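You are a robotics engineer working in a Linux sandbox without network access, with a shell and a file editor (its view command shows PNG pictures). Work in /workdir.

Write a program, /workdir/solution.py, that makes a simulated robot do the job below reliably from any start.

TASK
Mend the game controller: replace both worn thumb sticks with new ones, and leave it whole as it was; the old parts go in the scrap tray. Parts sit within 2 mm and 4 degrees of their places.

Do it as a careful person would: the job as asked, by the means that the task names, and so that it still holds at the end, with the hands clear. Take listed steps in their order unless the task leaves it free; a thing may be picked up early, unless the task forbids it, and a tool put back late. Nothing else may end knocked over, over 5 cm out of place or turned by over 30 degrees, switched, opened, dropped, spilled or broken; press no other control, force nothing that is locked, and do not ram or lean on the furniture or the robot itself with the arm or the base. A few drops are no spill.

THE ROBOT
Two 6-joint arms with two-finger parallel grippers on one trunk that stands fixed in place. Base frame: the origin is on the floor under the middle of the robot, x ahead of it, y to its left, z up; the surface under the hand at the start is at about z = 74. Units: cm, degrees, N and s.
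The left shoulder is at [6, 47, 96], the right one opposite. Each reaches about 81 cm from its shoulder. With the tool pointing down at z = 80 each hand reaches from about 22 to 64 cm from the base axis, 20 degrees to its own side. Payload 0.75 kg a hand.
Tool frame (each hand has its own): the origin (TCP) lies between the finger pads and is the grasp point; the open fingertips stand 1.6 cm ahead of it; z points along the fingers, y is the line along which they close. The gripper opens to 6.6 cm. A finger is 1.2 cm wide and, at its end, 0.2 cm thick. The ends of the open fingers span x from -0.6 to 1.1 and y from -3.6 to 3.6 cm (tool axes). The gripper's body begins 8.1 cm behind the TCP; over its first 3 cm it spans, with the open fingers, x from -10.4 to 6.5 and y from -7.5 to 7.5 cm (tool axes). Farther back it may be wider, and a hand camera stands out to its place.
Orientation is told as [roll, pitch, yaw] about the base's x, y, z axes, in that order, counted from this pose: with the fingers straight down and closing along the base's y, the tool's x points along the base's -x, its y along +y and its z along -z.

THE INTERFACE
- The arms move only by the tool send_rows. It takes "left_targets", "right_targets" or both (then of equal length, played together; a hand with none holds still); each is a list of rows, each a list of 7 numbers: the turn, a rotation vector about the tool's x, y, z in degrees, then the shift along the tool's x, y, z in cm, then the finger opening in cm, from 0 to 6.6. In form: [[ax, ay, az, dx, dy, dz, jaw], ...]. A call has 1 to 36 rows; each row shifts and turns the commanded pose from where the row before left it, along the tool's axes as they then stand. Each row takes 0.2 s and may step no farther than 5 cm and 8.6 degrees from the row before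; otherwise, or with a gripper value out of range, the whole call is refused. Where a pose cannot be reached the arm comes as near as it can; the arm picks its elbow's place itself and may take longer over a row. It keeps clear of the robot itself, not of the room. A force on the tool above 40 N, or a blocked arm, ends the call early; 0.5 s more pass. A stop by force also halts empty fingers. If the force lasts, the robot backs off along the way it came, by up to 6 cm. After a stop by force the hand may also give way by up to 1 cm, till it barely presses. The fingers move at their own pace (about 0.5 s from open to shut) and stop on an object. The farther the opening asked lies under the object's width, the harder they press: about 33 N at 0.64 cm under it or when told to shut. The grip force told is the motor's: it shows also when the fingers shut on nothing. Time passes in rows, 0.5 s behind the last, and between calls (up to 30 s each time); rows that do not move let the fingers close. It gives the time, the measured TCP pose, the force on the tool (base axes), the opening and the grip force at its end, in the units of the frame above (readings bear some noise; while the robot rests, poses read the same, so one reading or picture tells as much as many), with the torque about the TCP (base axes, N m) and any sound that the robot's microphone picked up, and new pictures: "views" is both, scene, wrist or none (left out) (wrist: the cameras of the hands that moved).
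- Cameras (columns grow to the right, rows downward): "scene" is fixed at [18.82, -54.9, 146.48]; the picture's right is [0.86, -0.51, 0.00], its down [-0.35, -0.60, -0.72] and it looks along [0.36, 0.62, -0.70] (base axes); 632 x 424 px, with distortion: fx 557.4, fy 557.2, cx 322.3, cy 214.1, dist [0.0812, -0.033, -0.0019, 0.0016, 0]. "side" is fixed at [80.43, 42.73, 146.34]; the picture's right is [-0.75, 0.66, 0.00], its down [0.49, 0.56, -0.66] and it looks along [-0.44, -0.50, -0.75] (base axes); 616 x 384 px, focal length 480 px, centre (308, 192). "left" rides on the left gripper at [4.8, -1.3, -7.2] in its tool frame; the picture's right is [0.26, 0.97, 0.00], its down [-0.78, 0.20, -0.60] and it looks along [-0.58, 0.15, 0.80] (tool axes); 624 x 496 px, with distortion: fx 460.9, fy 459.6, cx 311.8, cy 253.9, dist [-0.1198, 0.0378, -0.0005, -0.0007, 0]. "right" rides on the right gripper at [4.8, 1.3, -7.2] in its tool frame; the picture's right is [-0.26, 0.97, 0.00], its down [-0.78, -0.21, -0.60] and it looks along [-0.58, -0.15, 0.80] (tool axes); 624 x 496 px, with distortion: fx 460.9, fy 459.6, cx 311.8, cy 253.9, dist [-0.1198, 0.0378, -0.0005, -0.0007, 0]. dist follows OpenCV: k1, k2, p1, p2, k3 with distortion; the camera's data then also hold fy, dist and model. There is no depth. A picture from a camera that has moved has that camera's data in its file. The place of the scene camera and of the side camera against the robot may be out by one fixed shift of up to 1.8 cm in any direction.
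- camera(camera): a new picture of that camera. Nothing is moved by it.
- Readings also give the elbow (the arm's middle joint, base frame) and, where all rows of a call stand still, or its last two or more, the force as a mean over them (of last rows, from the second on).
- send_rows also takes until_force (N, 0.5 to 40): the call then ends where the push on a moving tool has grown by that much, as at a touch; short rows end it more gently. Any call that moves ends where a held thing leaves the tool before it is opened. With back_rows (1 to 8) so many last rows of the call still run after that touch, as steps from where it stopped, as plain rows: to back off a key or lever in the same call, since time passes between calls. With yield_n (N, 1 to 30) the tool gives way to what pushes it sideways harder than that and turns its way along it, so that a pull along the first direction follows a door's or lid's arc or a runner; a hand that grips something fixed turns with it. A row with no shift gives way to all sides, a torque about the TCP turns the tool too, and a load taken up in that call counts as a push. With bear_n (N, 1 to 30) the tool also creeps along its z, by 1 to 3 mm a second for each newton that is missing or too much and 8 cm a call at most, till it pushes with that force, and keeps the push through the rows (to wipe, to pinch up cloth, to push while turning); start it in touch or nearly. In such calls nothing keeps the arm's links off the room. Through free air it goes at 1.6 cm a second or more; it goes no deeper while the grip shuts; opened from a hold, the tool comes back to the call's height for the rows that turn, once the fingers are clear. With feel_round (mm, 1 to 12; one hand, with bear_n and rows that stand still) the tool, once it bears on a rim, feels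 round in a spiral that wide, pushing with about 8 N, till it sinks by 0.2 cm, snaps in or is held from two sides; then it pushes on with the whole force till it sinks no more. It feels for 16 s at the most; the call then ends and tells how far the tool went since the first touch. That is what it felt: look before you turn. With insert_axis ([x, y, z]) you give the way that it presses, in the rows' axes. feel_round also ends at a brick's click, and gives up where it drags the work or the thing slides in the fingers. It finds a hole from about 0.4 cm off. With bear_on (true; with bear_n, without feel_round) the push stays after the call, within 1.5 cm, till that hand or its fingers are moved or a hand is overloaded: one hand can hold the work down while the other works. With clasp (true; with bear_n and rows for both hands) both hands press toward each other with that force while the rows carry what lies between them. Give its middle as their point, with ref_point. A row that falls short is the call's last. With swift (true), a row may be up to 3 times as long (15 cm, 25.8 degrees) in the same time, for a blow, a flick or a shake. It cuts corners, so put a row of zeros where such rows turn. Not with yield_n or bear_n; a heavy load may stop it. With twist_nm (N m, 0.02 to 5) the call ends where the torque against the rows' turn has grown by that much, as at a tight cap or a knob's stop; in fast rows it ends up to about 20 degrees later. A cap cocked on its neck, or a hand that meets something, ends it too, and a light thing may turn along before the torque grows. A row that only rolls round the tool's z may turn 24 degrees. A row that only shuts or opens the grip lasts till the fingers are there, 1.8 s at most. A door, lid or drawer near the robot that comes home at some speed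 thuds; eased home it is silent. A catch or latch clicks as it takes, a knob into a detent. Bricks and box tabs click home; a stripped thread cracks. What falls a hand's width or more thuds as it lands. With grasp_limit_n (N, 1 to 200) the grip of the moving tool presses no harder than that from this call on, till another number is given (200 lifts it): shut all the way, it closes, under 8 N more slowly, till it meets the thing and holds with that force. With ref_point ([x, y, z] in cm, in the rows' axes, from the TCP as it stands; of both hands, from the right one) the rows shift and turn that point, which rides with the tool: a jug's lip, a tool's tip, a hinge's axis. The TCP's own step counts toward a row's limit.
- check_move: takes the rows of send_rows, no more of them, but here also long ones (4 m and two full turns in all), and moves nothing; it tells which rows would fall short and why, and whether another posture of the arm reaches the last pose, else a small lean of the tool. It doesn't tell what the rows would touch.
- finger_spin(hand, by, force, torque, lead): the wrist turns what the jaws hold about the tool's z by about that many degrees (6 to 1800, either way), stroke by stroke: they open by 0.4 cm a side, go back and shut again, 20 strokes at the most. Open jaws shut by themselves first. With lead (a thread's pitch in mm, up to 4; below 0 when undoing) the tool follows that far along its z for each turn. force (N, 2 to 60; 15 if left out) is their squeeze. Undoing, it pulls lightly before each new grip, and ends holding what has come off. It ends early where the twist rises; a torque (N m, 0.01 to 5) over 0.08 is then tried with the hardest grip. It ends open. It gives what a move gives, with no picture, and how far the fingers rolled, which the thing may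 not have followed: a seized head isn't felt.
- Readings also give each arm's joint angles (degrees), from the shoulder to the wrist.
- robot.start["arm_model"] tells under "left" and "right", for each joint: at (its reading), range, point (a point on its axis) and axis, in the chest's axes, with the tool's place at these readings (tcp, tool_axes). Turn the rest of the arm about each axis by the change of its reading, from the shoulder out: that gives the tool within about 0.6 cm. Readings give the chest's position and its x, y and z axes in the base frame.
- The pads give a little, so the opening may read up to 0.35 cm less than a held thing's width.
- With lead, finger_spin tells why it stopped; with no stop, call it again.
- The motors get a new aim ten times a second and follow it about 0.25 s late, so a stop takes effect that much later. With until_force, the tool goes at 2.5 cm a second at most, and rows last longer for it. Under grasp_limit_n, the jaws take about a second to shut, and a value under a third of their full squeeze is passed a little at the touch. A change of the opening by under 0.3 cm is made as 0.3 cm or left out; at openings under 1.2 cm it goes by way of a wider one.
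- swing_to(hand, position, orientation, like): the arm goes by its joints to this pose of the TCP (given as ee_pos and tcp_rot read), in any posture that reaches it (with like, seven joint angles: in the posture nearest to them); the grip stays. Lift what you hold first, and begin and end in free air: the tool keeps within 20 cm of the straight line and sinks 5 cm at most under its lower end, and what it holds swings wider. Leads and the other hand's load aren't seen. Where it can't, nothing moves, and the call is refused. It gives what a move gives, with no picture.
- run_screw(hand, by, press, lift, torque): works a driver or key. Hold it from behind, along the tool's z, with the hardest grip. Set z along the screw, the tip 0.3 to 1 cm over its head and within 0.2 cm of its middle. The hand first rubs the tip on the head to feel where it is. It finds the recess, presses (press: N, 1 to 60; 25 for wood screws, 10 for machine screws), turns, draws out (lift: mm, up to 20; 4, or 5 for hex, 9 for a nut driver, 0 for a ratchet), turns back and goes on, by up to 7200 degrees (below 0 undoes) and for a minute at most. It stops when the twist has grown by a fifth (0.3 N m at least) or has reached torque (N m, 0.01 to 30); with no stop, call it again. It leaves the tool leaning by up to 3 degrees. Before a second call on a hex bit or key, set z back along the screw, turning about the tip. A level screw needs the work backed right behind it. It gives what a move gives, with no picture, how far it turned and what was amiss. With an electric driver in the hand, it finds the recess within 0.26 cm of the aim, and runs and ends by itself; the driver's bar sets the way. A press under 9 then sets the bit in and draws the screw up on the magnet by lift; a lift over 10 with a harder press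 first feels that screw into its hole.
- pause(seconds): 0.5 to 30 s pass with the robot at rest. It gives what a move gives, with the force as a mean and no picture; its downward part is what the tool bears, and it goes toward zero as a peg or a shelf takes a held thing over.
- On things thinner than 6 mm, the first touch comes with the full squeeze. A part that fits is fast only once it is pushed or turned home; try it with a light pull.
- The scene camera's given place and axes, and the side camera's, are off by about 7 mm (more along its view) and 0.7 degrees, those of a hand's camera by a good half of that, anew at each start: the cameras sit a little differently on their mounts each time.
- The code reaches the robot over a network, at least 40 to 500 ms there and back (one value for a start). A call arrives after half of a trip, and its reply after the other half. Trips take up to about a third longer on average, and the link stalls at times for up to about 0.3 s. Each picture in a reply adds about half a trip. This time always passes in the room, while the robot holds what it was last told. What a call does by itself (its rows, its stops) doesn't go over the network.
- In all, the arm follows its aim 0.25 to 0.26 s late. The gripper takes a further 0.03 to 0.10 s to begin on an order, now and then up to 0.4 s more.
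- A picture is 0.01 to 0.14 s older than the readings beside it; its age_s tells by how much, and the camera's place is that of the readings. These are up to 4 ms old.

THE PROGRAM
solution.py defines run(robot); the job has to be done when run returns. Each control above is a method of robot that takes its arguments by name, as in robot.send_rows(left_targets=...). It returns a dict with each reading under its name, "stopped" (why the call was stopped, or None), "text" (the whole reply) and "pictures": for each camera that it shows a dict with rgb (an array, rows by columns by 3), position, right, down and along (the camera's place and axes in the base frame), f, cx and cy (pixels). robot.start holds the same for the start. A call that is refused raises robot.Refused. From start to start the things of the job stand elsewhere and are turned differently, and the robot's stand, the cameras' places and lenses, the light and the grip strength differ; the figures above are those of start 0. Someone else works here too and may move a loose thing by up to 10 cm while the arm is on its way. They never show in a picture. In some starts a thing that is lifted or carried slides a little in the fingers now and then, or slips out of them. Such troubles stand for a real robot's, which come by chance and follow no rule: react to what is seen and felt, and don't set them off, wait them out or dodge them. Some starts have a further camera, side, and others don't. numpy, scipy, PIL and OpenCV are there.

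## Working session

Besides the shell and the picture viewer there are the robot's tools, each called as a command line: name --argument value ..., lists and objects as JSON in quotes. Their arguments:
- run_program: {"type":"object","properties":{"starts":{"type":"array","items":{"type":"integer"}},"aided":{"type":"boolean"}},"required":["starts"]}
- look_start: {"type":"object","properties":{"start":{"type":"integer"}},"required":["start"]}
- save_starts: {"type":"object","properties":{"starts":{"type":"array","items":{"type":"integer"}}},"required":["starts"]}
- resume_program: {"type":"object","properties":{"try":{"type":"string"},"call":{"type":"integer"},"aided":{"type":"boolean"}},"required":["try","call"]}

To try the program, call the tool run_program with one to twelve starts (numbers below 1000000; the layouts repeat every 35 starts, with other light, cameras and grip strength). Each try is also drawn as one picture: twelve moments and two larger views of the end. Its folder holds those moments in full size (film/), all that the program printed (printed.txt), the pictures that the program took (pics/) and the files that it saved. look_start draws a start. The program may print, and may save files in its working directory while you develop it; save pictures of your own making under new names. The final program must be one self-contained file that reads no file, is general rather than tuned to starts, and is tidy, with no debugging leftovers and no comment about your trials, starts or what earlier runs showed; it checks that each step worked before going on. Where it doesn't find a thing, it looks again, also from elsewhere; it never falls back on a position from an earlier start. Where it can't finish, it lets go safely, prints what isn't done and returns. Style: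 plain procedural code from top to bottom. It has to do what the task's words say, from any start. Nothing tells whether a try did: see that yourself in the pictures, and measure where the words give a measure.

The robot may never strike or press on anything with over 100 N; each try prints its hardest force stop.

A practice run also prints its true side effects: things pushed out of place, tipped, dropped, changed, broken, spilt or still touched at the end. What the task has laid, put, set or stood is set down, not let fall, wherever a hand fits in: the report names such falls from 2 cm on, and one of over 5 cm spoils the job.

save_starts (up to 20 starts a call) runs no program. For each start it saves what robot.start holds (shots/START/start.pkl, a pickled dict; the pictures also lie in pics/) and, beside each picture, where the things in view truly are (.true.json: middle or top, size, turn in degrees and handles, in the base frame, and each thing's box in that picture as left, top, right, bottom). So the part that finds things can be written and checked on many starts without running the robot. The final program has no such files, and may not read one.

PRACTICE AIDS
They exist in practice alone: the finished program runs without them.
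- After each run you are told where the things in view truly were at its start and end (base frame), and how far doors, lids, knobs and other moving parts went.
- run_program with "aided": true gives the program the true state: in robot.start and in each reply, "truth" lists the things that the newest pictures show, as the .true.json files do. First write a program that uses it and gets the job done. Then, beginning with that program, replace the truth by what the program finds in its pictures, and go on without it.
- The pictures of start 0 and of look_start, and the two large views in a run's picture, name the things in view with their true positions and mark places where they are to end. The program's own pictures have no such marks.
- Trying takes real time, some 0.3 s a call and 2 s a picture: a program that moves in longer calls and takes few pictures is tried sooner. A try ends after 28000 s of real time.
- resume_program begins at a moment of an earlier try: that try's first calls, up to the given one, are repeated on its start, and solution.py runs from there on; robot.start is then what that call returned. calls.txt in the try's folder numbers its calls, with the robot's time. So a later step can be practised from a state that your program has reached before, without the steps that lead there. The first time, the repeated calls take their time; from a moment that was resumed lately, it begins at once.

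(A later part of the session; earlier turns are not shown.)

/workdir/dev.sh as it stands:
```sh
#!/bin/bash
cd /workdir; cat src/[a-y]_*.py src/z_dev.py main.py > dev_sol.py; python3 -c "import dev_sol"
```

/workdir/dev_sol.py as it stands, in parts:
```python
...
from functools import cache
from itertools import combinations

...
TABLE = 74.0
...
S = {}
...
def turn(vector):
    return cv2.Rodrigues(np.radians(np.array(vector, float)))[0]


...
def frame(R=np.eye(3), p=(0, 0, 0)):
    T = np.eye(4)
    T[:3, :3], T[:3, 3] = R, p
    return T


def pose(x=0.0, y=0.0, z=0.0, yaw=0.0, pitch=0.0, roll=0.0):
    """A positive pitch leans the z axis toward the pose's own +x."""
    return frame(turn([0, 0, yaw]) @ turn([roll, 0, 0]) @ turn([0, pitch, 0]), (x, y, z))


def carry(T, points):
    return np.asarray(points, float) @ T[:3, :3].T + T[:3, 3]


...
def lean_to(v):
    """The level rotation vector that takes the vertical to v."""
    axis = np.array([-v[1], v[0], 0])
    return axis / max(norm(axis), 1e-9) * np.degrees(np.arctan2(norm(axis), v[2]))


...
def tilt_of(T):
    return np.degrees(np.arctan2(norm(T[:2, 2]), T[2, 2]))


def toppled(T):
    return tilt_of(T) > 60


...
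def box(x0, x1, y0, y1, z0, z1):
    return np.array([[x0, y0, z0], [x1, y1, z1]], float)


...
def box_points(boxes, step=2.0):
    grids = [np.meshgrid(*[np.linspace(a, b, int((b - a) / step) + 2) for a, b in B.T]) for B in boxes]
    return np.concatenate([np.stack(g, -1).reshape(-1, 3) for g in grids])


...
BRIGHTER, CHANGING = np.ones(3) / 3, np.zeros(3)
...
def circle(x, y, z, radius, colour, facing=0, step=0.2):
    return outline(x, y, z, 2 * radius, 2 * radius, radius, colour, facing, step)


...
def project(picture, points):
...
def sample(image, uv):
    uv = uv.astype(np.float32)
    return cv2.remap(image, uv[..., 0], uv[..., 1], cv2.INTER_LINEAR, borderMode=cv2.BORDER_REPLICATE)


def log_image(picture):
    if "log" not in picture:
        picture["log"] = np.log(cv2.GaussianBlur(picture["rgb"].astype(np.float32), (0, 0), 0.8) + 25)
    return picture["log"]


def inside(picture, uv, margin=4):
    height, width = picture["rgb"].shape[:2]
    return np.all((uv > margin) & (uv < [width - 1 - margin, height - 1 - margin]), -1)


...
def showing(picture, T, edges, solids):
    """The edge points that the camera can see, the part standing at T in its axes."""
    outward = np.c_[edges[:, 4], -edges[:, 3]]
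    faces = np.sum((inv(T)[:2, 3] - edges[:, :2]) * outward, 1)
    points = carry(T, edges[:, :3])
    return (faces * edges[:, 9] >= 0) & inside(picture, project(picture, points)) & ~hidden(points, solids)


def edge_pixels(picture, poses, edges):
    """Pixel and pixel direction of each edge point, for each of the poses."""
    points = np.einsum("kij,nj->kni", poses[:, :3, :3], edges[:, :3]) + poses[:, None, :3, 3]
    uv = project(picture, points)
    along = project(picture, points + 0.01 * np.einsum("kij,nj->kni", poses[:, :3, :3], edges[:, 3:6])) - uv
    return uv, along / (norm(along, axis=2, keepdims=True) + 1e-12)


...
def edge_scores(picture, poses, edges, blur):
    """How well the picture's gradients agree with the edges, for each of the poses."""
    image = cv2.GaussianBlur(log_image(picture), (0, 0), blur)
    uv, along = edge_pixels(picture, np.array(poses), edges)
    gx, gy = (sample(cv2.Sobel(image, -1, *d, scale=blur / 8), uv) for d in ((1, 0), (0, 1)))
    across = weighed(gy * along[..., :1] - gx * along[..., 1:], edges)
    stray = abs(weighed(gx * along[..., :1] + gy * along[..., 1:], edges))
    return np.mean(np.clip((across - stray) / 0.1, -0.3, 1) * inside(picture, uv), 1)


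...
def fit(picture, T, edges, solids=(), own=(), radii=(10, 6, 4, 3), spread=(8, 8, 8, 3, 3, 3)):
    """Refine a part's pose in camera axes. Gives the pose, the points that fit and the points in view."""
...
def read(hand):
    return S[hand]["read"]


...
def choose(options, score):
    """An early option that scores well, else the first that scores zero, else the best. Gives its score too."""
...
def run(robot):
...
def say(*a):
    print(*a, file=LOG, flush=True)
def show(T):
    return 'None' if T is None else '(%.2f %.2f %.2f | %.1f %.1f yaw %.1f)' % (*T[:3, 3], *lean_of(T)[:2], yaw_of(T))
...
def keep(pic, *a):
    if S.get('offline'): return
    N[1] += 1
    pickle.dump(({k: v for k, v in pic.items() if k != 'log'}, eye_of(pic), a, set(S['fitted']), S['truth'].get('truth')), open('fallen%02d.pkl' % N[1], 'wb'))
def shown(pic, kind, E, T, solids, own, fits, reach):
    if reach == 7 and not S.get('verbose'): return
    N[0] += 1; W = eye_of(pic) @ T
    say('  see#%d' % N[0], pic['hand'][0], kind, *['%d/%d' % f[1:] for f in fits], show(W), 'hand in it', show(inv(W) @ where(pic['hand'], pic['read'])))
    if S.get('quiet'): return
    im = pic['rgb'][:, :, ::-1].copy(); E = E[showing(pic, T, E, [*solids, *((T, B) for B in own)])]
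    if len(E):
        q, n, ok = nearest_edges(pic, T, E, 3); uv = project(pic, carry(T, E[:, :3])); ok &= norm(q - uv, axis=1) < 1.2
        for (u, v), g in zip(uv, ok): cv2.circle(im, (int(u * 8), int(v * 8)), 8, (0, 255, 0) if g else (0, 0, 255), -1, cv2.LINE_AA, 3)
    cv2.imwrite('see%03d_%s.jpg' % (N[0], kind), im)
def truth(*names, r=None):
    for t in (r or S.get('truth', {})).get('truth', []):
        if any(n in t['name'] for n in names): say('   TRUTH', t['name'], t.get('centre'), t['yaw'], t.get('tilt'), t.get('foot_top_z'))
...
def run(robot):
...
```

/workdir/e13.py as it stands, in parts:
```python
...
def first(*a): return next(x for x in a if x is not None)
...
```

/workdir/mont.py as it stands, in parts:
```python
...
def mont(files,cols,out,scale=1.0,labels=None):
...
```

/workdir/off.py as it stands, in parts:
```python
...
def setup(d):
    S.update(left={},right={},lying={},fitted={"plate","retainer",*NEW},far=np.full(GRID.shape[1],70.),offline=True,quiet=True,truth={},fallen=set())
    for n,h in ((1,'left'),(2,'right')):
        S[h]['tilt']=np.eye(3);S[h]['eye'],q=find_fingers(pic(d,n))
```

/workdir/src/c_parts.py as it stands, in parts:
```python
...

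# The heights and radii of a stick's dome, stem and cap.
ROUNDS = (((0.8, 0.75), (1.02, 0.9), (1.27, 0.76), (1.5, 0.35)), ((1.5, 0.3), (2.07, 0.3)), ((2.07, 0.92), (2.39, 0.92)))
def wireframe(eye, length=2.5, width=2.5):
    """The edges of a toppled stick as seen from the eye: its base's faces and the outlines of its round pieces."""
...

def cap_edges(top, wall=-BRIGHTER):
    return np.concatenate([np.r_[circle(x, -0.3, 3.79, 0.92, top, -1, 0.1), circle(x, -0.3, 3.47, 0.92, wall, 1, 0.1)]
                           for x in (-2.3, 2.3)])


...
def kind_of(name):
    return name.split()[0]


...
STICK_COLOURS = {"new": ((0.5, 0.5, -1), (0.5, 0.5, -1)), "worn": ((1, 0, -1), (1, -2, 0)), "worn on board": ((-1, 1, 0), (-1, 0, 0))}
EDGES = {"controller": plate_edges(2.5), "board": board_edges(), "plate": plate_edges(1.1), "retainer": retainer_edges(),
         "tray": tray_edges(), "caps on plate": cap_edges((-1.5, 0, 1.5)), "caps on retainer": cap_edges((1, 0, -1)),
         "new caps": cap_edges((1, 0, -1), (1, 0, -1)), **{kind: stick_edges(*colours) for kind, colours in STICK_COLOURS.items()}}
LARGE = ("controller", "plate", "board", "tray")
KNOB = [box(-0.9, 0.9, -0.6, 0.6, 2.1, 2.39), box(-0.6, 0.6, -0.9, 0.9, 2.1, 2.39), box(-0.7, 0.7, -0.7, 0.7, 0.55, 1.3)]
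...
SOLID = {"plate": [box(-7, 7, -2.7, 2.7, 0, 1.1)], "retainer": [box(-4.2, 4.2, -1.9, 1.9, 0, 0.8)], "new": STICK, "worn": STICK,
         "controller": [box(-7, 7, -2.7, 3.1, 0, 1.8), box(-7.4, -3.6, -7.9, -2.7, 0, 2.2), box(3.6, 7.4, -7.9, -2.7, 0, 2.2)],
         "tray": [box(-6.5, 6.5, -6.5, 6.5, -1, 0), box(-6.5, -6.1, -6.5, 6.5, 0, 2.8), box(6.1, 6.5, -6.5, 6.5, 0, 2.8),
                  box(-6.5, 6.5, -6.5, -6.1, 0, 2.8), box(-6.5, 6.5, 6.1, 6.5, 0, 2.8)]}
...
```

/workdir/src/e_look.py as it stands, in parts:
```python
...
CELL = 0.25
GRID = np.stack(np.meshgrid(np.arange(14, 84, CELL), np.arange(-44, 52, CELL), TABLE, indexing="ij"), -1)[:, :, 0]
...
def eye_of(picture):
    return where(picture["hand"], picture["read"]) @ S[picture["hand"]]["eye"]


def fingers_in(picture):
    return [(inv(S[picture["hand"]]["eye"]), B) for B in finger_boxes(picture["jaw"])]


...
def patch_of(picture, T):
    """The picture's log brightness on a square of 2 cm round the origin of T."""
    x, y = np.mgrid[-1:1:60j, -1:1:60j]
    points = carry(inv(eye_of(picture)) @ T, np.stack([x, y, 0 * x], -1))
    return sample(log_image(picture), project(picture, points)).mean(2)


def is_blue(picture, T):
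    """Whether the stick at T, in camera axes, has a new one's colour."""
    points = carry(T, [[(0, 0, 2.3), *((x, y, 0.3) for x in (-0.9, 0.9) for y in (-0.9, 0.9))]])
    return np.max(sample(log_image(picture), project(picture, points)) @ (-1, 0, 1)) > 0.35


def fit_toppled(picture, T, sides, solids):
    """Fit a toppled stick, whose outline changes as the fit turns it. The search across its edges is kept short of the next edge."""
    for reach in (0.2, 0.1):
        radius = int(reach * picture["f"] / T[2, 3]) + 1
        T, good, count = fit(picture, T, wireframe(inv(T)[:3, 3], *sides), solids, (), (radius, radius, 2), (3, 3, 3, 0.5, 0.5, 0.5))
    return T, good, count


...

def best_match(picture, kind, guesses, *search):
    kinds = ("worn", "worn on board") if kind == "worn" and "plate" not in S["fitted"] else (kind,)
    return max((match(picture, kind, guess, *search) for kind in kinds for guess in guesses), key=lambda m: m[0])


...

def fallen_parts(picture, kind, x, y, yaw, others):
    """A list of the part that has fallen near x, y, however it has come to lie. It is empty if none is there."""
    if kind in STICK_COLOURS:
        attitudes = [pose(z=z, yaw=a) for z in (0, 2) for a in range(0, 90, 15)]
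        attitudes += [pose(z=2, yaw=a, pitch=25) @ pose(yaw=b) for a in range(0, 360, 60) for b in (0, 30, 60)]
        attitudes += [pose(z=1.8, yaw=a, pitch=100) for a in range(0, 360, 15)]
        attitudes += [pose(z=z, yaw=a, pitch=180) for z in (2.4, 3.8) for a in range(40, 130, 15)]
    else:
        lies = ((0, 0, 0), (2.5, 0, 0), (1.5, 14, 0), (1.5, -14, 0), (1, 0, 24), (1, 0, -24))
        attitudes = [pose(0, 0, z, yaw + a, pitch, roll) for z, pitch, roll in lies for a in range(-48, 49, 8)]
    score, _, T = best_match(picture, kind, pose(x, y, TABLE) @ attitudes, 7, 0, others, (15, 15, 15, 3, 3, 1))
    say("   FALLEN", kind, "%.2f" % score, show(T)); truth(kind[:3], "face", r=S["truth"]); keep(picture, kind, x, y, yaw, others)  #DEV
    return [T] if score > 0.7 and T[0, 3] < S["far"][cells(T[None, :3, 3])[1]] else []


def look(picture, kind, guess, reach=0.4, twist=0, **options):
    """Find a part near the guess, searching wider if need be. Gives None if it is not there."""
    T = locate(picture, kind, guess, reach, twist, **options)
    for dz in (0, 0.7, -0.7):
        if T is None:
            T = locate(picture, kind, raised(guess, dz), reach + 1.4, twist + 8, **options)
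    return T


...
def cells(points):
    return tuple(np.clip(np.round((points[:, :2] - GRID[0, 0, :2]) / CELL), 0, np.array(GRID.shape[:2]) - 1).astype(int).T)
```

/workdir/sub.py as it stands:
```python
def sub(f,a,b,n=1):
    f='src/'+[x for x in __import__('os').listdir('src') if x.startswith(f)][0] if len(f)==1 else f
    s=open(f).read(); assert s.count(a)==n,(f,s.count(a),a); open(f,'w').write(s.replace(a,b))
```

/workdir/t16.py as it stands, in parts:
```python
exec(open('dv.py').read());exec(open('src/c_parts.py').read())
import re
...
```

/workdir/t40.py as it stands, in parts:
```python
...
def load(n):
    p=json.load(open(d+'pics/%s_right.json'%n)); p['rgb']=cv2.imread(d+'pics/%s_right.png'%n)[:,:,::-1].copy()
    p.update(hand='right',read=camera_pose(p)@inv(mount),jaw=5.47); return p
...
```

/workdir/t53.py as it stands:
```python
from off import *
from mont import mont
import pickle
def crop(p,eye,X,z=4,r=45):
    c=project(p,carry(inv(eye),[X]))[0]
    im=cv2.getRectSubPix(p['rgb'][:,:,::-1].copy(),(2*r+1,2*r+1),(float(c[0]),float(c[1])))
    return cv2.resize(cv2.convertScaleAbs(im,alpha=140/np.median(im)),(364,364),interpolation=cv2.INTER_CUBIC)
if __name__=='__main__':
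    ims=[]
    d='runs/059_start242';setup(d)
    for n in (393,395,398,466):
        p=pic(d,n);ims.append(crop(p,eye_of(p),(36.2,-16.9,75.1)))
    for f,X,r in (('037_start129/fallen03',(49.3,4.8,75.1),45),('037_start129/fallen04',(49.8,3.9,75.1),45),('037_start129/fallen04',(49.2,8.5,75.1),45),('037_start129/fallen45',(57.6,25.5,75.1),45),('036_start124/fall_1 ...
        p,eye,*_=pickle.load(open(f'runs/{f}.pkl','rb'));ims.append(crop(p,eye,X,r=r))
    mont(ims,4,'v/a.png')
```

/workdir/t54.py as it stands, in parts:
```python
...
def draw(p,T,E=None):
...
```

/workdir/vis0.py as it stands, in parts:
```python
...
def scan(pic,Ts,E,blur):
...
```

View /workdir/v/a.png

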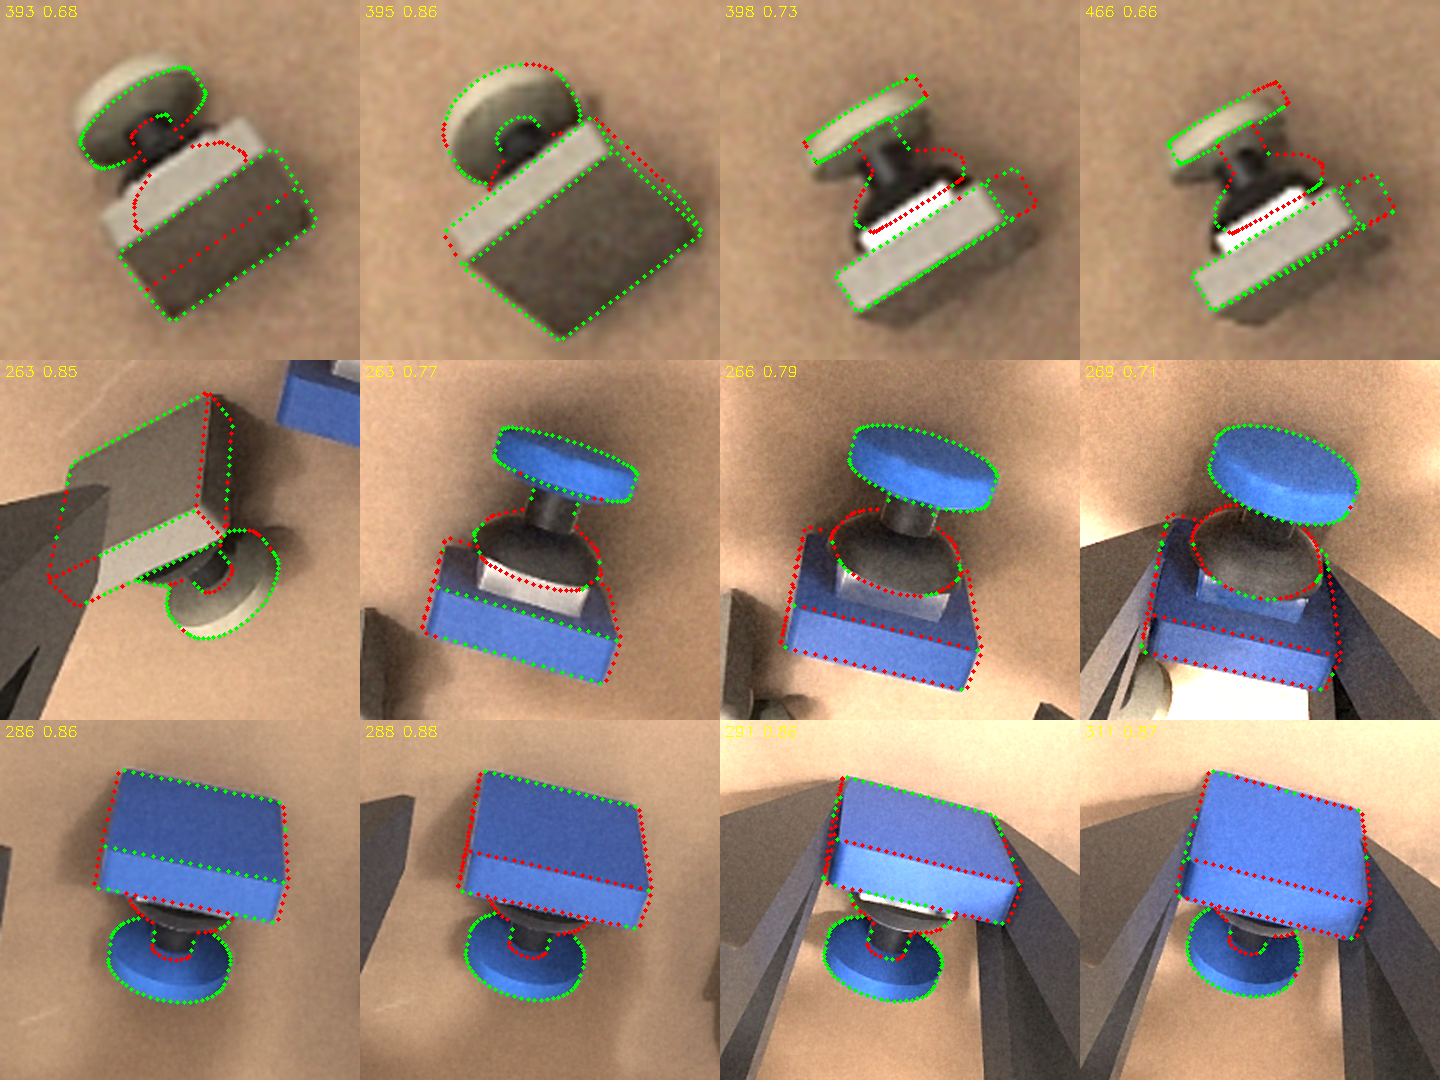

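```bash
cd /workdir && python3 - <<'E'
from sub import sub
s=open('src/e_look.py').read()
a=s.index('def fit_toppled');b=s.index('def best_match')
s=s[:a]+'''def scan(picture, kind, guess, reach, twist, others, solids=()):
    """The pose within reach and twist of the guess that agrees best with the picture's gradients, and how well."""
    to_eye = inv(eye_of(picture))
    T, edges, own, blur = to_eye @ guess, EDGES[kind], KNOB if kind in STICK_COLOURS else (), 3
    if own and toppled(guess):
        edges, own, blur = wireframe(inv(T)[:3, 3]), (), 1.5
    seen = edges[showing(picture, T, edges, [*solids, *((T, B) for B in own)])]
    grid = np.linspace(-reach, reach, 2 * int(reach / 0.2) + 1)
    places = np.stack(np.meshgrid(grid, grid, 0), -1).reshape(-1, 3) + guess[:3, 3]
    for other, G in others:
        places = places[(norm(places[:, :2] - G[:2, 3], axis=1) > 2.2) | (other != kind_of(kind))]
    if not reach or len(seen) < 30 or not len(places):
        return 0, guess
    poses = np.repeat([[frame(turn([0, 0, a]) @ guess[:3, :3]) for a in np.arange(-twist, twist + 1, 4)]], len(places), 0)
    poses[:, :, :3, 3] = places[:, None]
    poses = poses.reshape(-1, 4, 4)
    scores = edge_scores(picture, to_eye @ poses, seen[::len(seen) // 80 + 1], blur)
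    return scores.max(), poses[scores.argmax()]


def fit_toppled(picture, T, sides, solids):
    """Fit a toppled stick, whose outline changes as the fit turns it. From afar, only its heading is left free."""
    spread = (3, 3, 3, 0.5, 0.5, 0.5) if T[2, 3] < 25 else (3, 0.2, 0.2, 0.3, 1, 1)
    for reach in (0.2, 0.1):
        radius = int(reach * picture["f"] / T[2, 3]) + 1
        T, good, count = fit(picture, T, wireframe(inv(T)[:3, 3], *sides), solids, (), (radius, radius, 2), spread)
    return T, good, count


def match(picture, kind, guess, reach, twist, others, spread):
    """Fit a part within reach and twist of the guess. Gives a score up to 1, the points that fit, and the pose."""
    to_eye = inv(eye_of(picture))
    solids = fingers_in(picture) + [(to_eye @ G, B) for other, G in others for B in SOLID[other]]
    T = to_eye @ scan(picture, kind, guess, reach, twist, others, solids * (reach < 5))[1]
    edges, own = EDGES[kind], KNOB if kind in STICK_COLOURS else ()
    if own and toppled(guess):
        fits = [fit_toppled(picture, T, sides, solids) for sides in ((2.64, 2.39), (2.39, 2.64))]
        edges, own = wireframe(inv(fits[0][0])[:3, 3]), ()  #DEV
    else:
        fits = [fit(picture, T, edges, solids, own, spread=spread)]
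    while kind in LARGE and len(fits) < 3 and fits[-1][1] < 0.8 * fits[-1][2]:
        fits.append(fit(picture, fits[-1][0], edges, solids, own, (16, 12, 8, 5, 3), spread))
    T, good, count = max(fits, key=lambda f: f[1] / max(f[2], 50))
    shown(picture, kind, edges, T, solids, own, fits, reach)  #DEV
    wrong_colour = kind in STICK_COLOURS and is_blue(picture, T) != (kind == "new")
    T = eye_of(picture) @ T
    wrong_side = tilt_of(T) > 140 and patch_of(picture, T).std() > 0.1
    return 0 if wrong_colour or wrong_side else good / max(count, 50), good, T


'''+s[b:]
a=s.index('def fallen_parts');b=s.index('def look(')
s=s[:a]+'''def stick_guesses(picture, kind, x, y, others):
    """For each square of a tiling round x, y, the likeliest poses of a stick: upright, leaning, on its side, on its cap."""
    for dx, dy in product((-5, 0, 5), repeat=2):
        for count, attitudes in ((2, [pose(z=z, yaw=a) for z in (0, 2) for a in range(0, 90, 15)]),
                                 (1, [pose(z=2, yaw=a, pitch=25) @ pose(yaw=b) for a in range(0, 360, 60) for b in (0, 30, 60)]),
                                 (3, [pose(z=1.4, yaw=a, pitch=101) for a in range(0, 360, 12)]),
                                 (1, [pose(z=2.4, yaw=a, pitch=180) for a in range(40, 130, 12)])):
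            scans = [scan(picture, kind, pose(x + dx, y + dy, TABLE) @ A, 2.6, 0, others) for A in attitudes]
            yield from (T for score, T in sorted(scans, key=lambda s: -s[0])[:count] if score > 0.1)


def fallen_parts(picture, kind, x, y, yaw, others):
    """A list of the part that has fallen near x, y, however it has come to lie. It is empty if none is there."""
    if kind in STICK_COLOURS:
        guesses, reach = [pose(x, y, TABLE), *stick_guesses(picture, kind, x, y, others)], 0.25
    else:
        lies = ((0, 0, 0), (2.5, 0, 0), (1.5, 14, 0), (1.5, -14, 0), (1, 0, 24), (1, 0, -24))
        guesses, reach = [pose(x, y, TABLE + z, yaw + a, pitch, roll) for z, pitch, roll in lies for a in range(-48, 49, 8)], 7
    score, _, T = best_match(picture, kind, guesses, reach, 0, others, (15, 15, 15, 3, 3, 1))
    say("   FALLEN", kind, "%.2f" % score, show(T)); truth(kind[:3], "face", r=S["truth"]); keep(picture, kind, x, y, yaw, others)  #DEV
    S["last"] = score, T, len(guesses)  #DEV
    return [T] if score > 0.7 and T[0, 3] < S["far"][cells(T[None, :3, 3])[1]] else []


'''+s[b:]
open('src/e_look.py','w').write(s)
sub('a','import combinations','import combinations, product')
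sub('z','if reach == 7 and','if reach in (7, 0.25) and')
E
./dev.sh; cat > t56.py <<'E'
from t54 import *
ims=[];labs=[]
d='runs/059_start242';setup(d)
def one(p,kind,x,y,others=()):
    t=time.time();fallen_parts(p,kind,x,y,0,list(others));s,T,n=S['last'];print(kind,'%.2f'%s,show(T),n,'%.1fs'%(time.time()-t),flush=True)
    ims.append(draw(p,T));labs.append('%s %.2f'%(kind,s))
for n,x,y in ((393,38,-13),(395,40,-19),(398,33,-15),(466,36,-12)): one(pic(d,n),'worn',x,y)
def frompkl(f):
    p,eye,*r=pickle.load(open(f'runs/{f}.pkl','rb'));h=p['hand'];S[h]['tilt']=eye[:3,:3]@(p['read']@S[h]['eye'])[:3,:3].T;return p
setup('runs/037_start129')
for f,kind,x,y in (('fallen03','worn',49.5,5.6),('fallen04','worn',50.5,5),('fallen04','new',50.5,5),('fallen05','worn',48.6,10),('fallen45','new',57.6,26)): one(frompkl('037_start129/'+f),kind,x,y)
setup('runs/036_start124')
for f,kind,x,y in (('fall_9_2','new',52,22),('fall_3_1','new',42,21),('fall_3_2','new',42,21)): one(frompkl('036_start124/'+f),kind,x,y)
mont(ims,4,'v/a.png',1,labs)
E
python3 t56.py
```

```text
worn 0.87 (35.93 -17.44 75.82 | -87.5 -50.3 yaw 119.9) 34 58.0s
worn 0.86 (35.94 -17.27 76.06 | -87.2 -51.0 yaw 120.4) 54 81.6s
worn 0.78 (35.83 -17.87 75.79 | -87.5 -50.5 yaw 120.0) 39 111.5s
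worn 0.71 (35.79 -17.84 75.48 | -89.6 -46.3 yaw 119.1) 38 137.4s
worn 0.79 (48.13 4.80 75.62 | 20.0 98.7 yaw -9.1) 54 134.5s
Still running in the background as job /tmp/bash_jobs.1000/b6e5757471aa (pid 14405).
```

View /workdir/v/a.png

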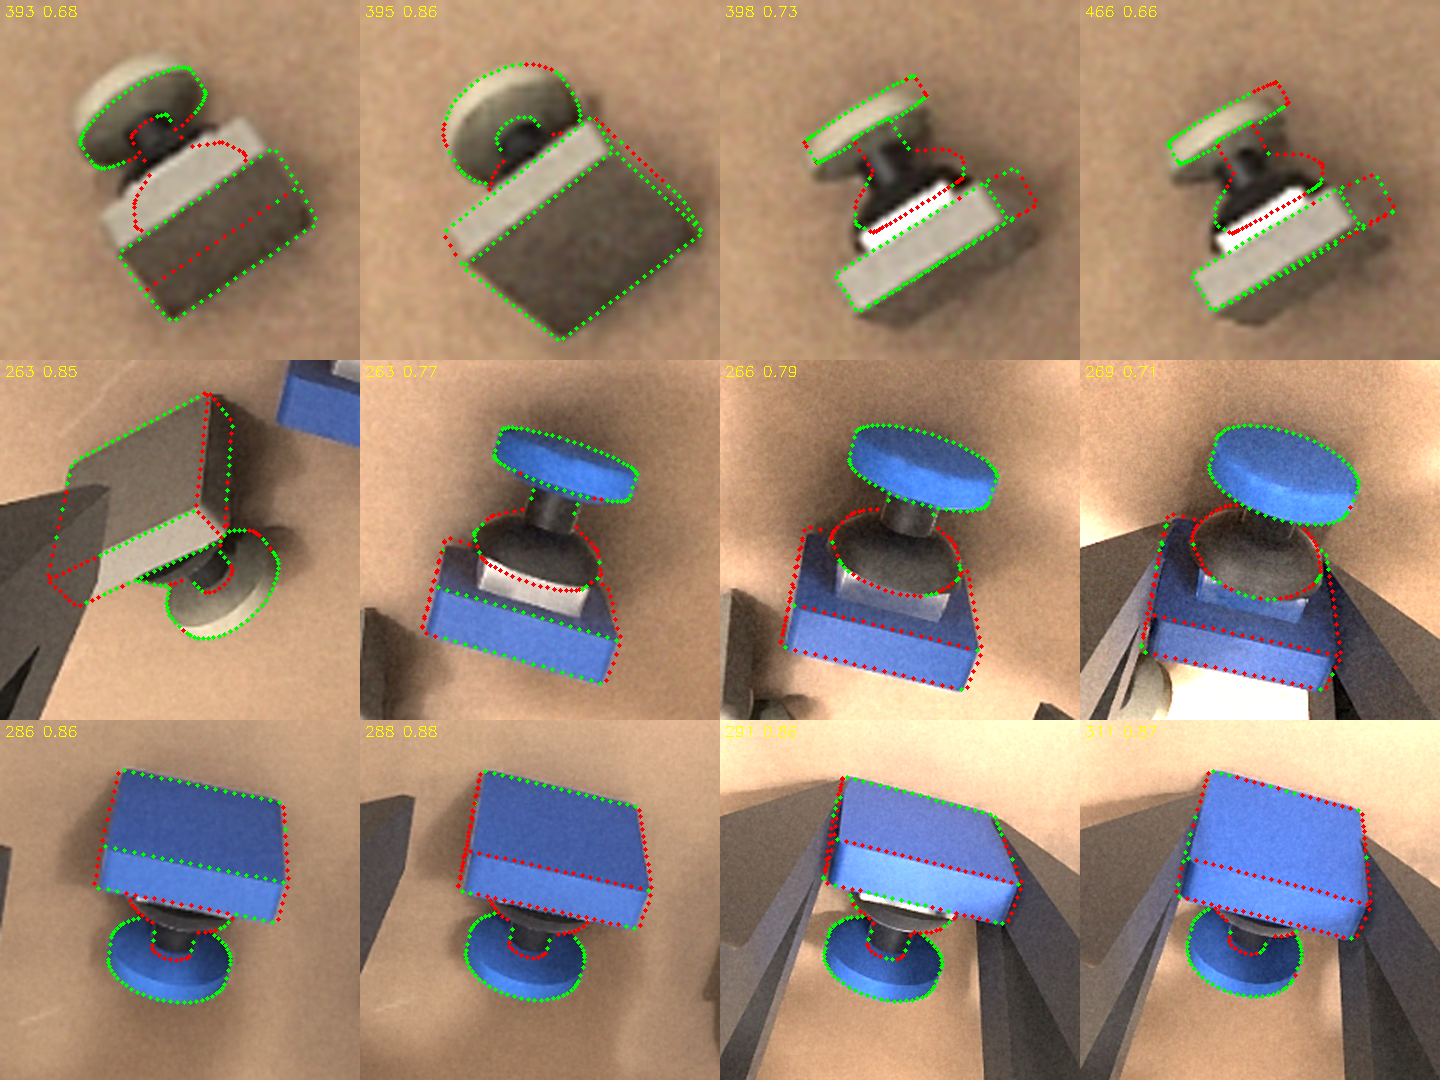

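```bash
cd /workdir && kill -- -$(cat /tmp/bash_jobs.1000/b6e5757471aa/pid); sleep 1; uptime; ps aux --sort=-%cpu | head -4 | cut -c1-150; cat > t57.py <<'E'
from t54 import *
import cProfile,pstats
d='runs/059_start242';setup(d);p=pic(d,393)
cProfile.run("fallen_parts(p,'worn',38,-13,0,[])",'/tmp/prof');pstats.Stats('/tmp/prof').sort_stats('tottime').print_stats(14)
E
python3 t57.py | cut -c1-150 | tail -24
```

```text
 15:40:27 up 17:26,  0 users,  load average: 1.16, 1.06, 0.78
USER       PID %CPU %MEM    VSZ   RSS TTY      STAT START   TIME COMMAND
agent    14413 60.7  0.0      0     0 ?        Z    15:30   6:06 [python3.13] <defunct>
agent    14433  0.8  0.0   5820  2988 ?        S    15:40   0:00 bash /dev/fd/3
Thu Dec 24 15:42:24 2026    /tmp/prof

         3909951 function calls (3902033 primitive calls) in 113.614 seconds

   Ordered by: internal time
   List reduced from 203 to 14 due to restriction <14>

   ncalls  tottime  percall  cumtime  percall filename:lineno(function)
     3116   20.020    0.006   20.020    0.006 {built-in method numpy._core._multiarray_umath.c_einsum}
    10975   13.373    0.001   16.203    0.001 /workdir/dev_sol.py:214(project)
      558    9.437    0.017    9.437    0.017 {GaussianBlur}
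      557    8.985    0.016   81.293    0.146 /workdir/dev_sol.py:276(edge_scores)
     1114    7.401    0.007    7.401    0.007 {Sobel}
   256478    5.875    0.000    5.875    0.000 {method 'reduce' of 'numpy.ufunc' objects}
      853    4.687    0.005   39.538    0.046 /workdir/dev_sol.py:261(edge_pixels)
     1410    3.662    0.003    9.090    0.006 /workdir/dev_sol.py:269(weighed)
    63083    3.502    0.000    6.042    0.000 /workdir/dev_sol.py:194(segment)
     3696    3.002    0.001    3.554    0.001 /workdir/dev_sol.py:175(outline)
    70013    2.875    0.000    2.875    0.000 /workdir/dev_sol.py:376(flat)
     2041    2.874    0.001    2.874    0.001 {remap}
```

```bash
cd /workdir && python3 - <<'E'
from sub import sub
s=open('src/c_parts.py').read()
a=s.index('# The heights and radii');b=s.index('def cap_edges')
s=s[:a]+'''# A stick's dome, stem and cap, from rings of these heights and radii.
ROUNDS = [np.concatenate([circle(0, 0, *ring, BRIGHTER, step=0.1)[:, :3] for ring in rings])
          for rings in (((0.8, 0.75), (1.02, 0.9), (1.27, 0.76), (1.5, 0.35)), ((1.5, 0.3), (2.07, 0.3)), ((2.07, 0.92), (2.39, 0.92)))]


def wireframe(eye, length=2.5, width=2.5):
    """The edges of a toppled stick as seen from the eye: the outlines of its base's faces, its dome, its stem and its cap."""
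    view = eye - (0, 0, 1)
    across = turn(lean_to(view))[:, :2]

    def flat(points):
        return np.float32((points - eye) @ across / ((eye - points) @ view)[:, None] * (view @ view))
    base = box(-length / 2, length / 2, -width / 2, width / 2, -0.07, 0.55)
    corners = box_points([base], 3)
    faces = [corners[corners[:, k] == side] for k in range(3) for side in base[:, k] if (eye[k] - side) * side > 0]
    pieces = [(face, 0.25, CHANGING) for face in faces] + list(zip(ROUNDS, (1.1, 1.8, 2.2), (BRIGHTER, BRIGHTER, CHANGING)))
    hulls = [points[cv2.convexHull(flat(points), returnPoints=False)[:, 0]] for points, *_ in pieces]
    rows = []
    for hull, (_, z, colour) in zip(hulls, pieces):
        loop = np.r_[hull, hull[:1]]
        s = np.r_[0, np.cumsum(norm(np.diff(flat(loop), axis=0), axis=1))]
        points, ahead = (np.array([np.interp(np.arange(0.07, s[-1] - 0.01, 0.15) + ds, s, c) for c in loop.T]).T for ds in (0, 0.01))
        covers = [flat(other) for other, (_, height, shade) in zip(hulls, pieces)
                  if abs(height - eye[2]) < abs(z - eye[2]) or height != z and shade is colour is BRIGHTER]
        rows += [[*p, *(q - p) / norm(q - p), *colour, 0] for p, q, uv in zip(points, ahead, flat(points))
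                 if all(cv2.pointPolygonTest(cover, uv, True) < -0.04 for cover in covers)]
    return np.array(rows)


'''+s[b:]
open('src/c_parts.py','w').write(s)
sub('a','from itertools import combinations, product\n','')
sub('b','''def inside(''','''def gradients(picture, blur):
    if blur not in picture:
        image = cv2.GaussianBlur(log_image(picture), (0, 0), blur)
        picture[blur] = [cv2.Sobel(image, -1, *d, scale=blur / 8) for d in ((1, 0), (0, 1))]
    return picture[blur]


def inside(''')
sub('b','''    image = cv2.GaussianBlur(log_image(picture), (0, 0), blur)
    uv, along = edge_pixels(picture, np.array(poses), edges)
    gx, gy = (sample(cv2.Sobel(image, -1, *d, scale=blur / 8), uv) for d in ((1, 0), (0, 1)))
''','''    uv, along = edge_pixels(picture, np.array(poses), edges)
    gx, gy = (sample(image, uv) for image in gradients(picture, blur))
''')
s=open('src/e_look.py').read()
a=s.index('def stick_guesses');b=s.index('def look(')
s=s[:a]+'''def busy_spots(picture, x, y):
    """The places near x, y that show a stick's breadth of detail, the plainest to see first."""
    uv = project(picture, carry(inv(eye_of(picture)), GRID + (0, 0, 1.2)))
    detail = np.minimum(sample(norm(np.dstack(gradients(picture, 1.5)), axis=2), uv), 0.12)
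    worth = cv2.GaussianBlur(detail, (0, 0), 1.0 / CELL) - cv2.GaussianBlur(detail, (0, 0), 2.5 / CELL)
    peaks = (worth == cv2.dilate(worth, np.ones((9, 9)))) & (worth > 0.005) & inside(picture, uv, 15)
    peaks &= norm(GRID[..., :2] - (x, y), axis=2) < 11
    return GRID[peaks][np.argsort(-worth[peaks])]


def stick_at(picture, kind, spot, others):
    """The best match of a stick round a spot: upright, leaning, on its side or on its cap."""
    guesses = []
    for count, attitudes in ((2, [pose(z=z, yaw=a) for z in (1.2, 3.2) for a in range(0, 90, 15)]),
                             (1, [pose(z=3, yaw=a, pitch=25) @ pose(yaw=b) for a in range(0, 360, 60) for b in (0, 30, 60)]),
                             (4, [pose(z=1.2, yaw=a, pitch=101) for a in range(0, 360, 12)]),
                             (1, [pose(z=1.2, yaw=a, pitch=180) for a in range(40, 130, 12)])):
        scans = [scan(picture, kind, pose(*spot) @ A @ pose(z=-1.1), 1.3, 0, others) for A in attitudes]
        guesses += [T for _, T in sorted(scans, key=lambda s: -s[0])[:count]]
    return best_match(picture, kind, guesses, 0, 0, others, (15, 15, 15, 3, 3, 1))


def fallen_parts(picture, kind, x, y, yaw, others):
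    """A list of the part that has fallen near x, y, however it has come to lie. It is empty if none is there."""
    if kind in STICK_COLOURS:
        spots = [spot for spot in busy_spots(picture, x, y) if all(norm((spot - G[:3, 3])[:2]) > 1.5 for _, G in others)]
        S["spots"] = spots  #DEV
        (_, _, T), score = choose((stick_at(picture, kind, spot, others) for spot in spots[:8]), lambda m: m[0] - 0.3)
        score += 0.3
    else:
        lies = ((0, 0, 0), (2.5, 0, 0), (1.5, 14, 0), (1.5, -14, 0), (1, 0, 24), (1, 0, -24))
        guesses = [pose(x, y, TABLE + z, yaw + a, pitch, roll) for z, pitch, roll in lies for a in range(-48, 49, 8)]
        score, _, T = best_match(picture, kind, guesses, 7, 0, others, (15, 15, 15, 3, 3, 1))
    say("   FALLEN", kind, "%.2f" % score, show(T)); truth(kind[:3], "face", r=S["truth"]); keep(picture, kind, x, y, yaw, others)  #DEV
    S["last"] = score, T, 0  #DEV
    return [T] if score > 0.7 and T[0, 3] < S["far"][cells(T[None, :3, 3])[1]] else []


'''+s[b:]
open('src/e_look.py','w').write(s)
sub('z','if reach in (7, 0.25) and','if (reach == 7 or not reach and norm(T[:3, 3]) > 25) and')
sub('z',"if k != 'log'}","if k != 'log' and isinstance(k, str)}",2)
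E
./dev.sh; sed -i "s/show(T),n,/show(T),[int(np.argmin([norm((q-carry(T,(0,0,1.1)))[:2]) for q in S['spots']])),len(S['spots'])],/" t56.py; timeout 560 python3 t56.py
```

```text
worn 0.92 (35.92 -17.43 75.74 | -87.5 -50.2 yaw 119.8) [0, 2] 6.0s
worn 0.88 (35.91 -17.21 75.92 | -86.7 -51.8 yaw 121.1) [0, 5] 5.2s
worn 0.83 (35.70 -17.91 75.53 | -88.0 -49.7 yaw 119.3) [0, 4] 5.0s
worn 0.89 (35.83 -17.84 75.65 | -87.5 -50.5 yaw 120.0) [0, 3] 5.6s
worn 0.90 (48.13 4.71 75.52 | 18.7 99.1 yaw -12.7) [0, 8] 3.6s
worn 0.88 (48.64 3.95 75.68 | 16.0 99.4 yaw -10.9) [1, 8] 9.4s
new 0.89 (49.61 7.28 75.57 | -80.8 -60.4 yaw 128.1) [0, 8] 5.1s
worn 0.88 (48.92 3.67 75.56 | 14.9 99.8 yaw -10.1) [0, 11] 4.7s
new 0.82 (57.69 24.54 75.56 | -99.0 20.2 yaw 79.7) [0, 10] 4.9s
new 0.80 (54.87 24.38 75.90 | 49.3 -43.6 yaw -38.7) [0, 7] 4.2s
new 0.90 (42.72 20.36 74.11 | -4.7 -1.7 yaw -16.7) [1, 8] 11.5s
new 0.83 (41.05 17.28 77.39 | 81.6 157.3 yaw -118.7) [1, 9] 6.3s
```

View /workdir/v/a.png

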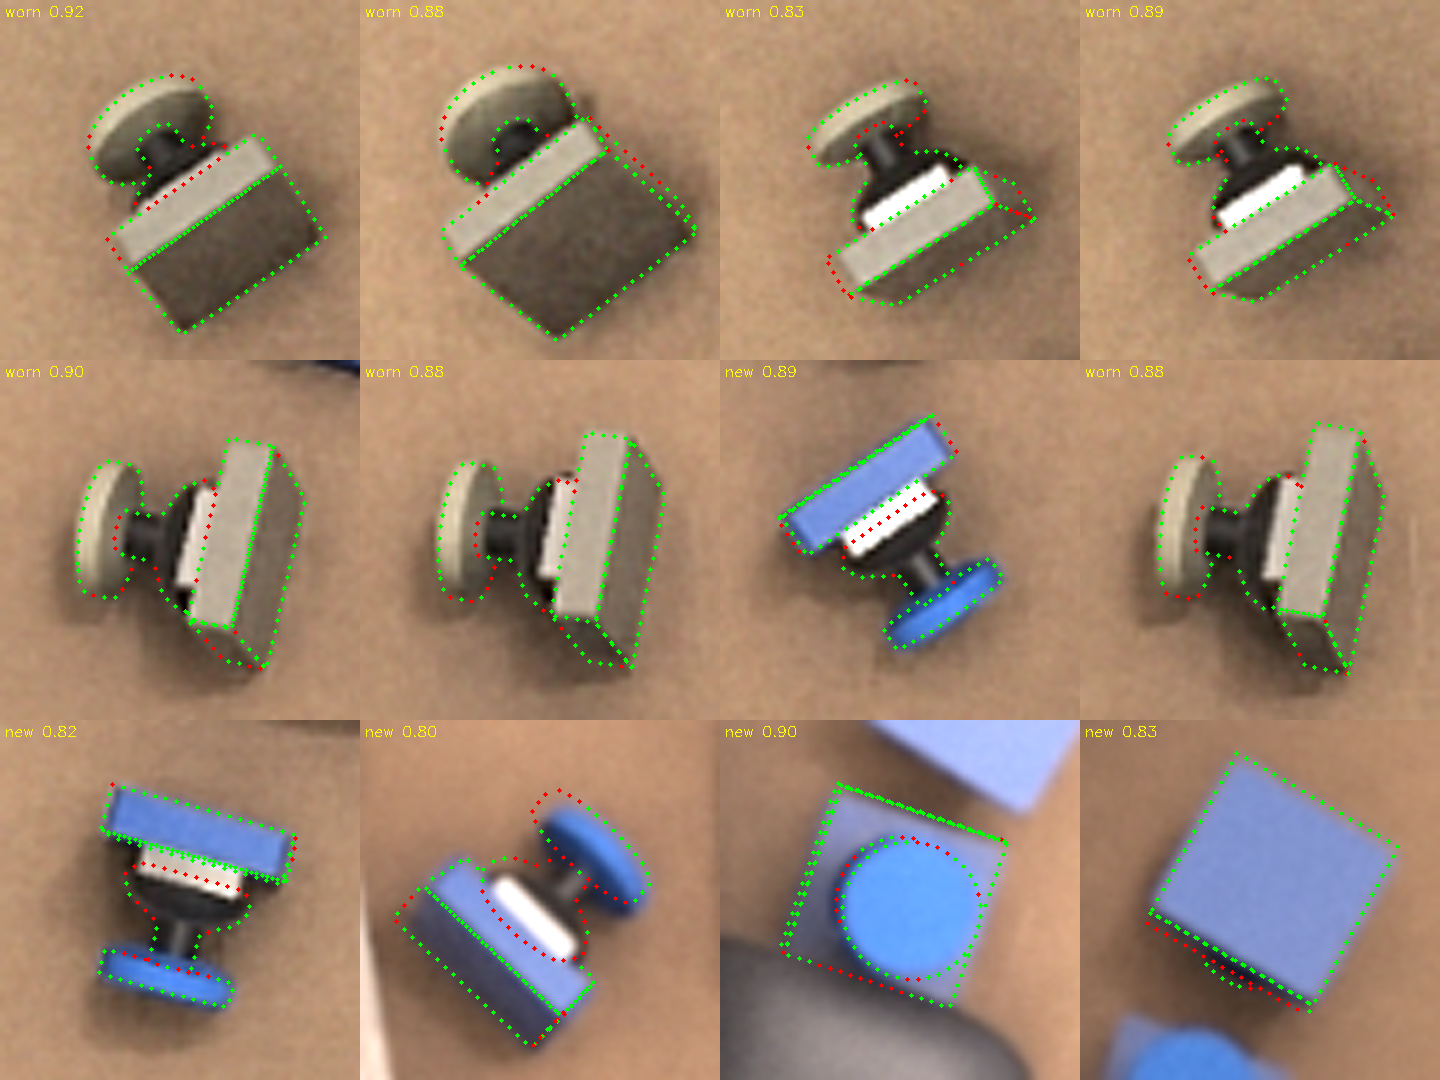

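```bash
cd /workdir && python3 - <<'E'
from sub import sub
sub('e','''        spots = [spot for spot in busy_spots(picture, x, y) if all(norm((spot - G[:3, 3])[:2]) > 1.5 for _, G in others)]
        S["spots"] = spots  #DEV
        (_, _, T), score = choose((stick_at(picture, kind, spot, others) for spot in spots[:8]), lambda m: m[0] - 0.3)
        score += 0.3
''','''        spots = [spot for spot in busy_spots(picture, x, y) if all(norm((spot - G[:3, 3])[:2]) > 1.5 for _, G in others)]
        S["spots"] = spots  #DEV
        score, T = 0, pose()
        for spot in spots[:8]:
            if score < 0.8:
                score, T = max((score, T), stick_at(picture, kind, spot, others)[::2], key=lambda m: m[0])
''')
sub('e','''    wrong_side = tilt_of(T) > 140 and patch_of(picture, T).std() > 0.1
''','''    wrong_side = toppled(T) != toppled(guess) or tilt_of(T) > 140 and patch_of(picture, T).std() > 0.1
''')
E
./dev.sh; cat > t58.py <<'E'
from t54 import *
import sys,random
random.seed(int(sys.argv[1]))
ims=[];labs=[];sc=[]
for d in random.sample(sorted(glob.glob('runs/05[459]_start*')),12):
    setup(d)
    ns=[int(f.split('/')[-1].split('_')[0]) for f in sorted(glob.glob(d+'/pics/*_left.png')+glob.glob(d+'/pics/*_right.png'))][2:12]
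    for n in random.sample(ns,2):
        p=pic(d,n);e=eye_of(p);c=e[:3,3]+e[:3,2]*(74-e[2,3])/e[2,2];t=time.time()
        fallen_parts(p,'worn',c[0],c[1],0,[]);s,T,_=S['last'];print(d,n,'%.2f'%s,show(T),len(S['spots']),'%.0fs'%(time.time()-t),flush=True)
        if s>0: sc.append((s,draw(p,T)))
sc.sort(key=lambda m:-m[0])
mont([m[1] for m in sc[:8]],4,'v/a%s.png'%sys.argv[1],1,['%.2f'%m[0] for m in sc[:8]])
E
timeout 575 python3 t58.py 1
```

```text
runs/054_start220 2 0.65 (57.96 -5.29 76.16 | 5.9 174.6 yaw -91.8) 8 29s
runs/054_start220 21 0.52 (35.96 11.83 75.45 | 81.7 59.1 yaw -53.0) 7 26s
runs/054_start216 1 0.45 (68.25 43.50 75.37 | 100.7 6.0 yaw -87.1) 4 20s
runs/054_start216 18 0.50 (33.69 18.87 75.53 | 54.2 84.8 yaw -29.7) 4 16s
runs/055_start228 18 0.00 (0.00 0.00 0.00 | -0.0 0.0 yaw 0.0) 1 1s
runs/055_start228 1 0.70 (54.49 26.57 77.92 | 21.9 -20.2 yaw -79.1) 5 9s
runs/054_start219 21 0.62 (38.55 11.83 81.28 | -5.2 -8.2 yaw 171.2) 6 23s
runs/054_start219 12 0.00 (0.00 0.00 0.00 | -0.0 0.0 yaw 0.0) 1 5s
runs/059_start243 9 0.50 (54.35 -16.54 75.53 | -4.0 -101.0 yaw 177.3) 8 27s
runs/059_start243 2 0.47 (50.17 -17.32 75.39 | 11.8 100.3 yaw -5.7) 4 7s
runs/059_start236 16 0.46 (46.57 49.19 75.51 | 100.9 1.6 yaw -87.8) 6 34s
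runs/059_start236 1 0.62 (66.19 34.54 75.39 | -23.7 -98.2 yaw 166.1) 7 35s
runs/055_start226 1 0.56 (65.07 52.58 75.06 | -9.9 100.4 yaw 6.7) 6 32s
runs/055_start226 25 0.44 (41.41 21.02 75.42 | -10.8 100.3 yaw 7.3) 3 16s
runs/055_start227 23 0.62 (38.94 1.92 81.81 | 12.0 -15.0 yaw -123.7) 6 16s
runs/055_start227 1 0.55 (51.04 34.48 75.30 | 100.7 7.6 yaw -86.0) 2 8s
runs/055_start232 18 0.73 (30.09 25.09 76.63 | -5.7 -166.6 yaw -91.9) 5 19s
runs/055_start232 9 0.59 (54.53 -12.16 75.34 | -100.8 -5.5 yaw 92.5) 6 22s
runs/055_start224 16 0.59 (44.01 22.05 80.39 | -1.0 -19.3 yaw -166.7) 4 12s
runs/055_start224 1 0.34 (60.64 40.56 75.42 | 101.0 -0.6 yaw -91.6) 7 18s
runs/059_start237 23 0.53 (37.54 9.83 79.14 | 2.4 -13.3 yaw -123.6) 8 26s
runs/059_start237 9 0.54 (54.15 -21.10 75.43 | -5.2 -100.8 yaw 178.8) 9 23s
runs/054_start218 21 0.58 (50.81 13.46 76.29 | -31.8 176.0 yaw -79.4) 6 11s
runs/054_start218 26 0.66 (54.25 18.85 75.48 | -8.2 -100.6 yaw 176.7) 11 22s
```

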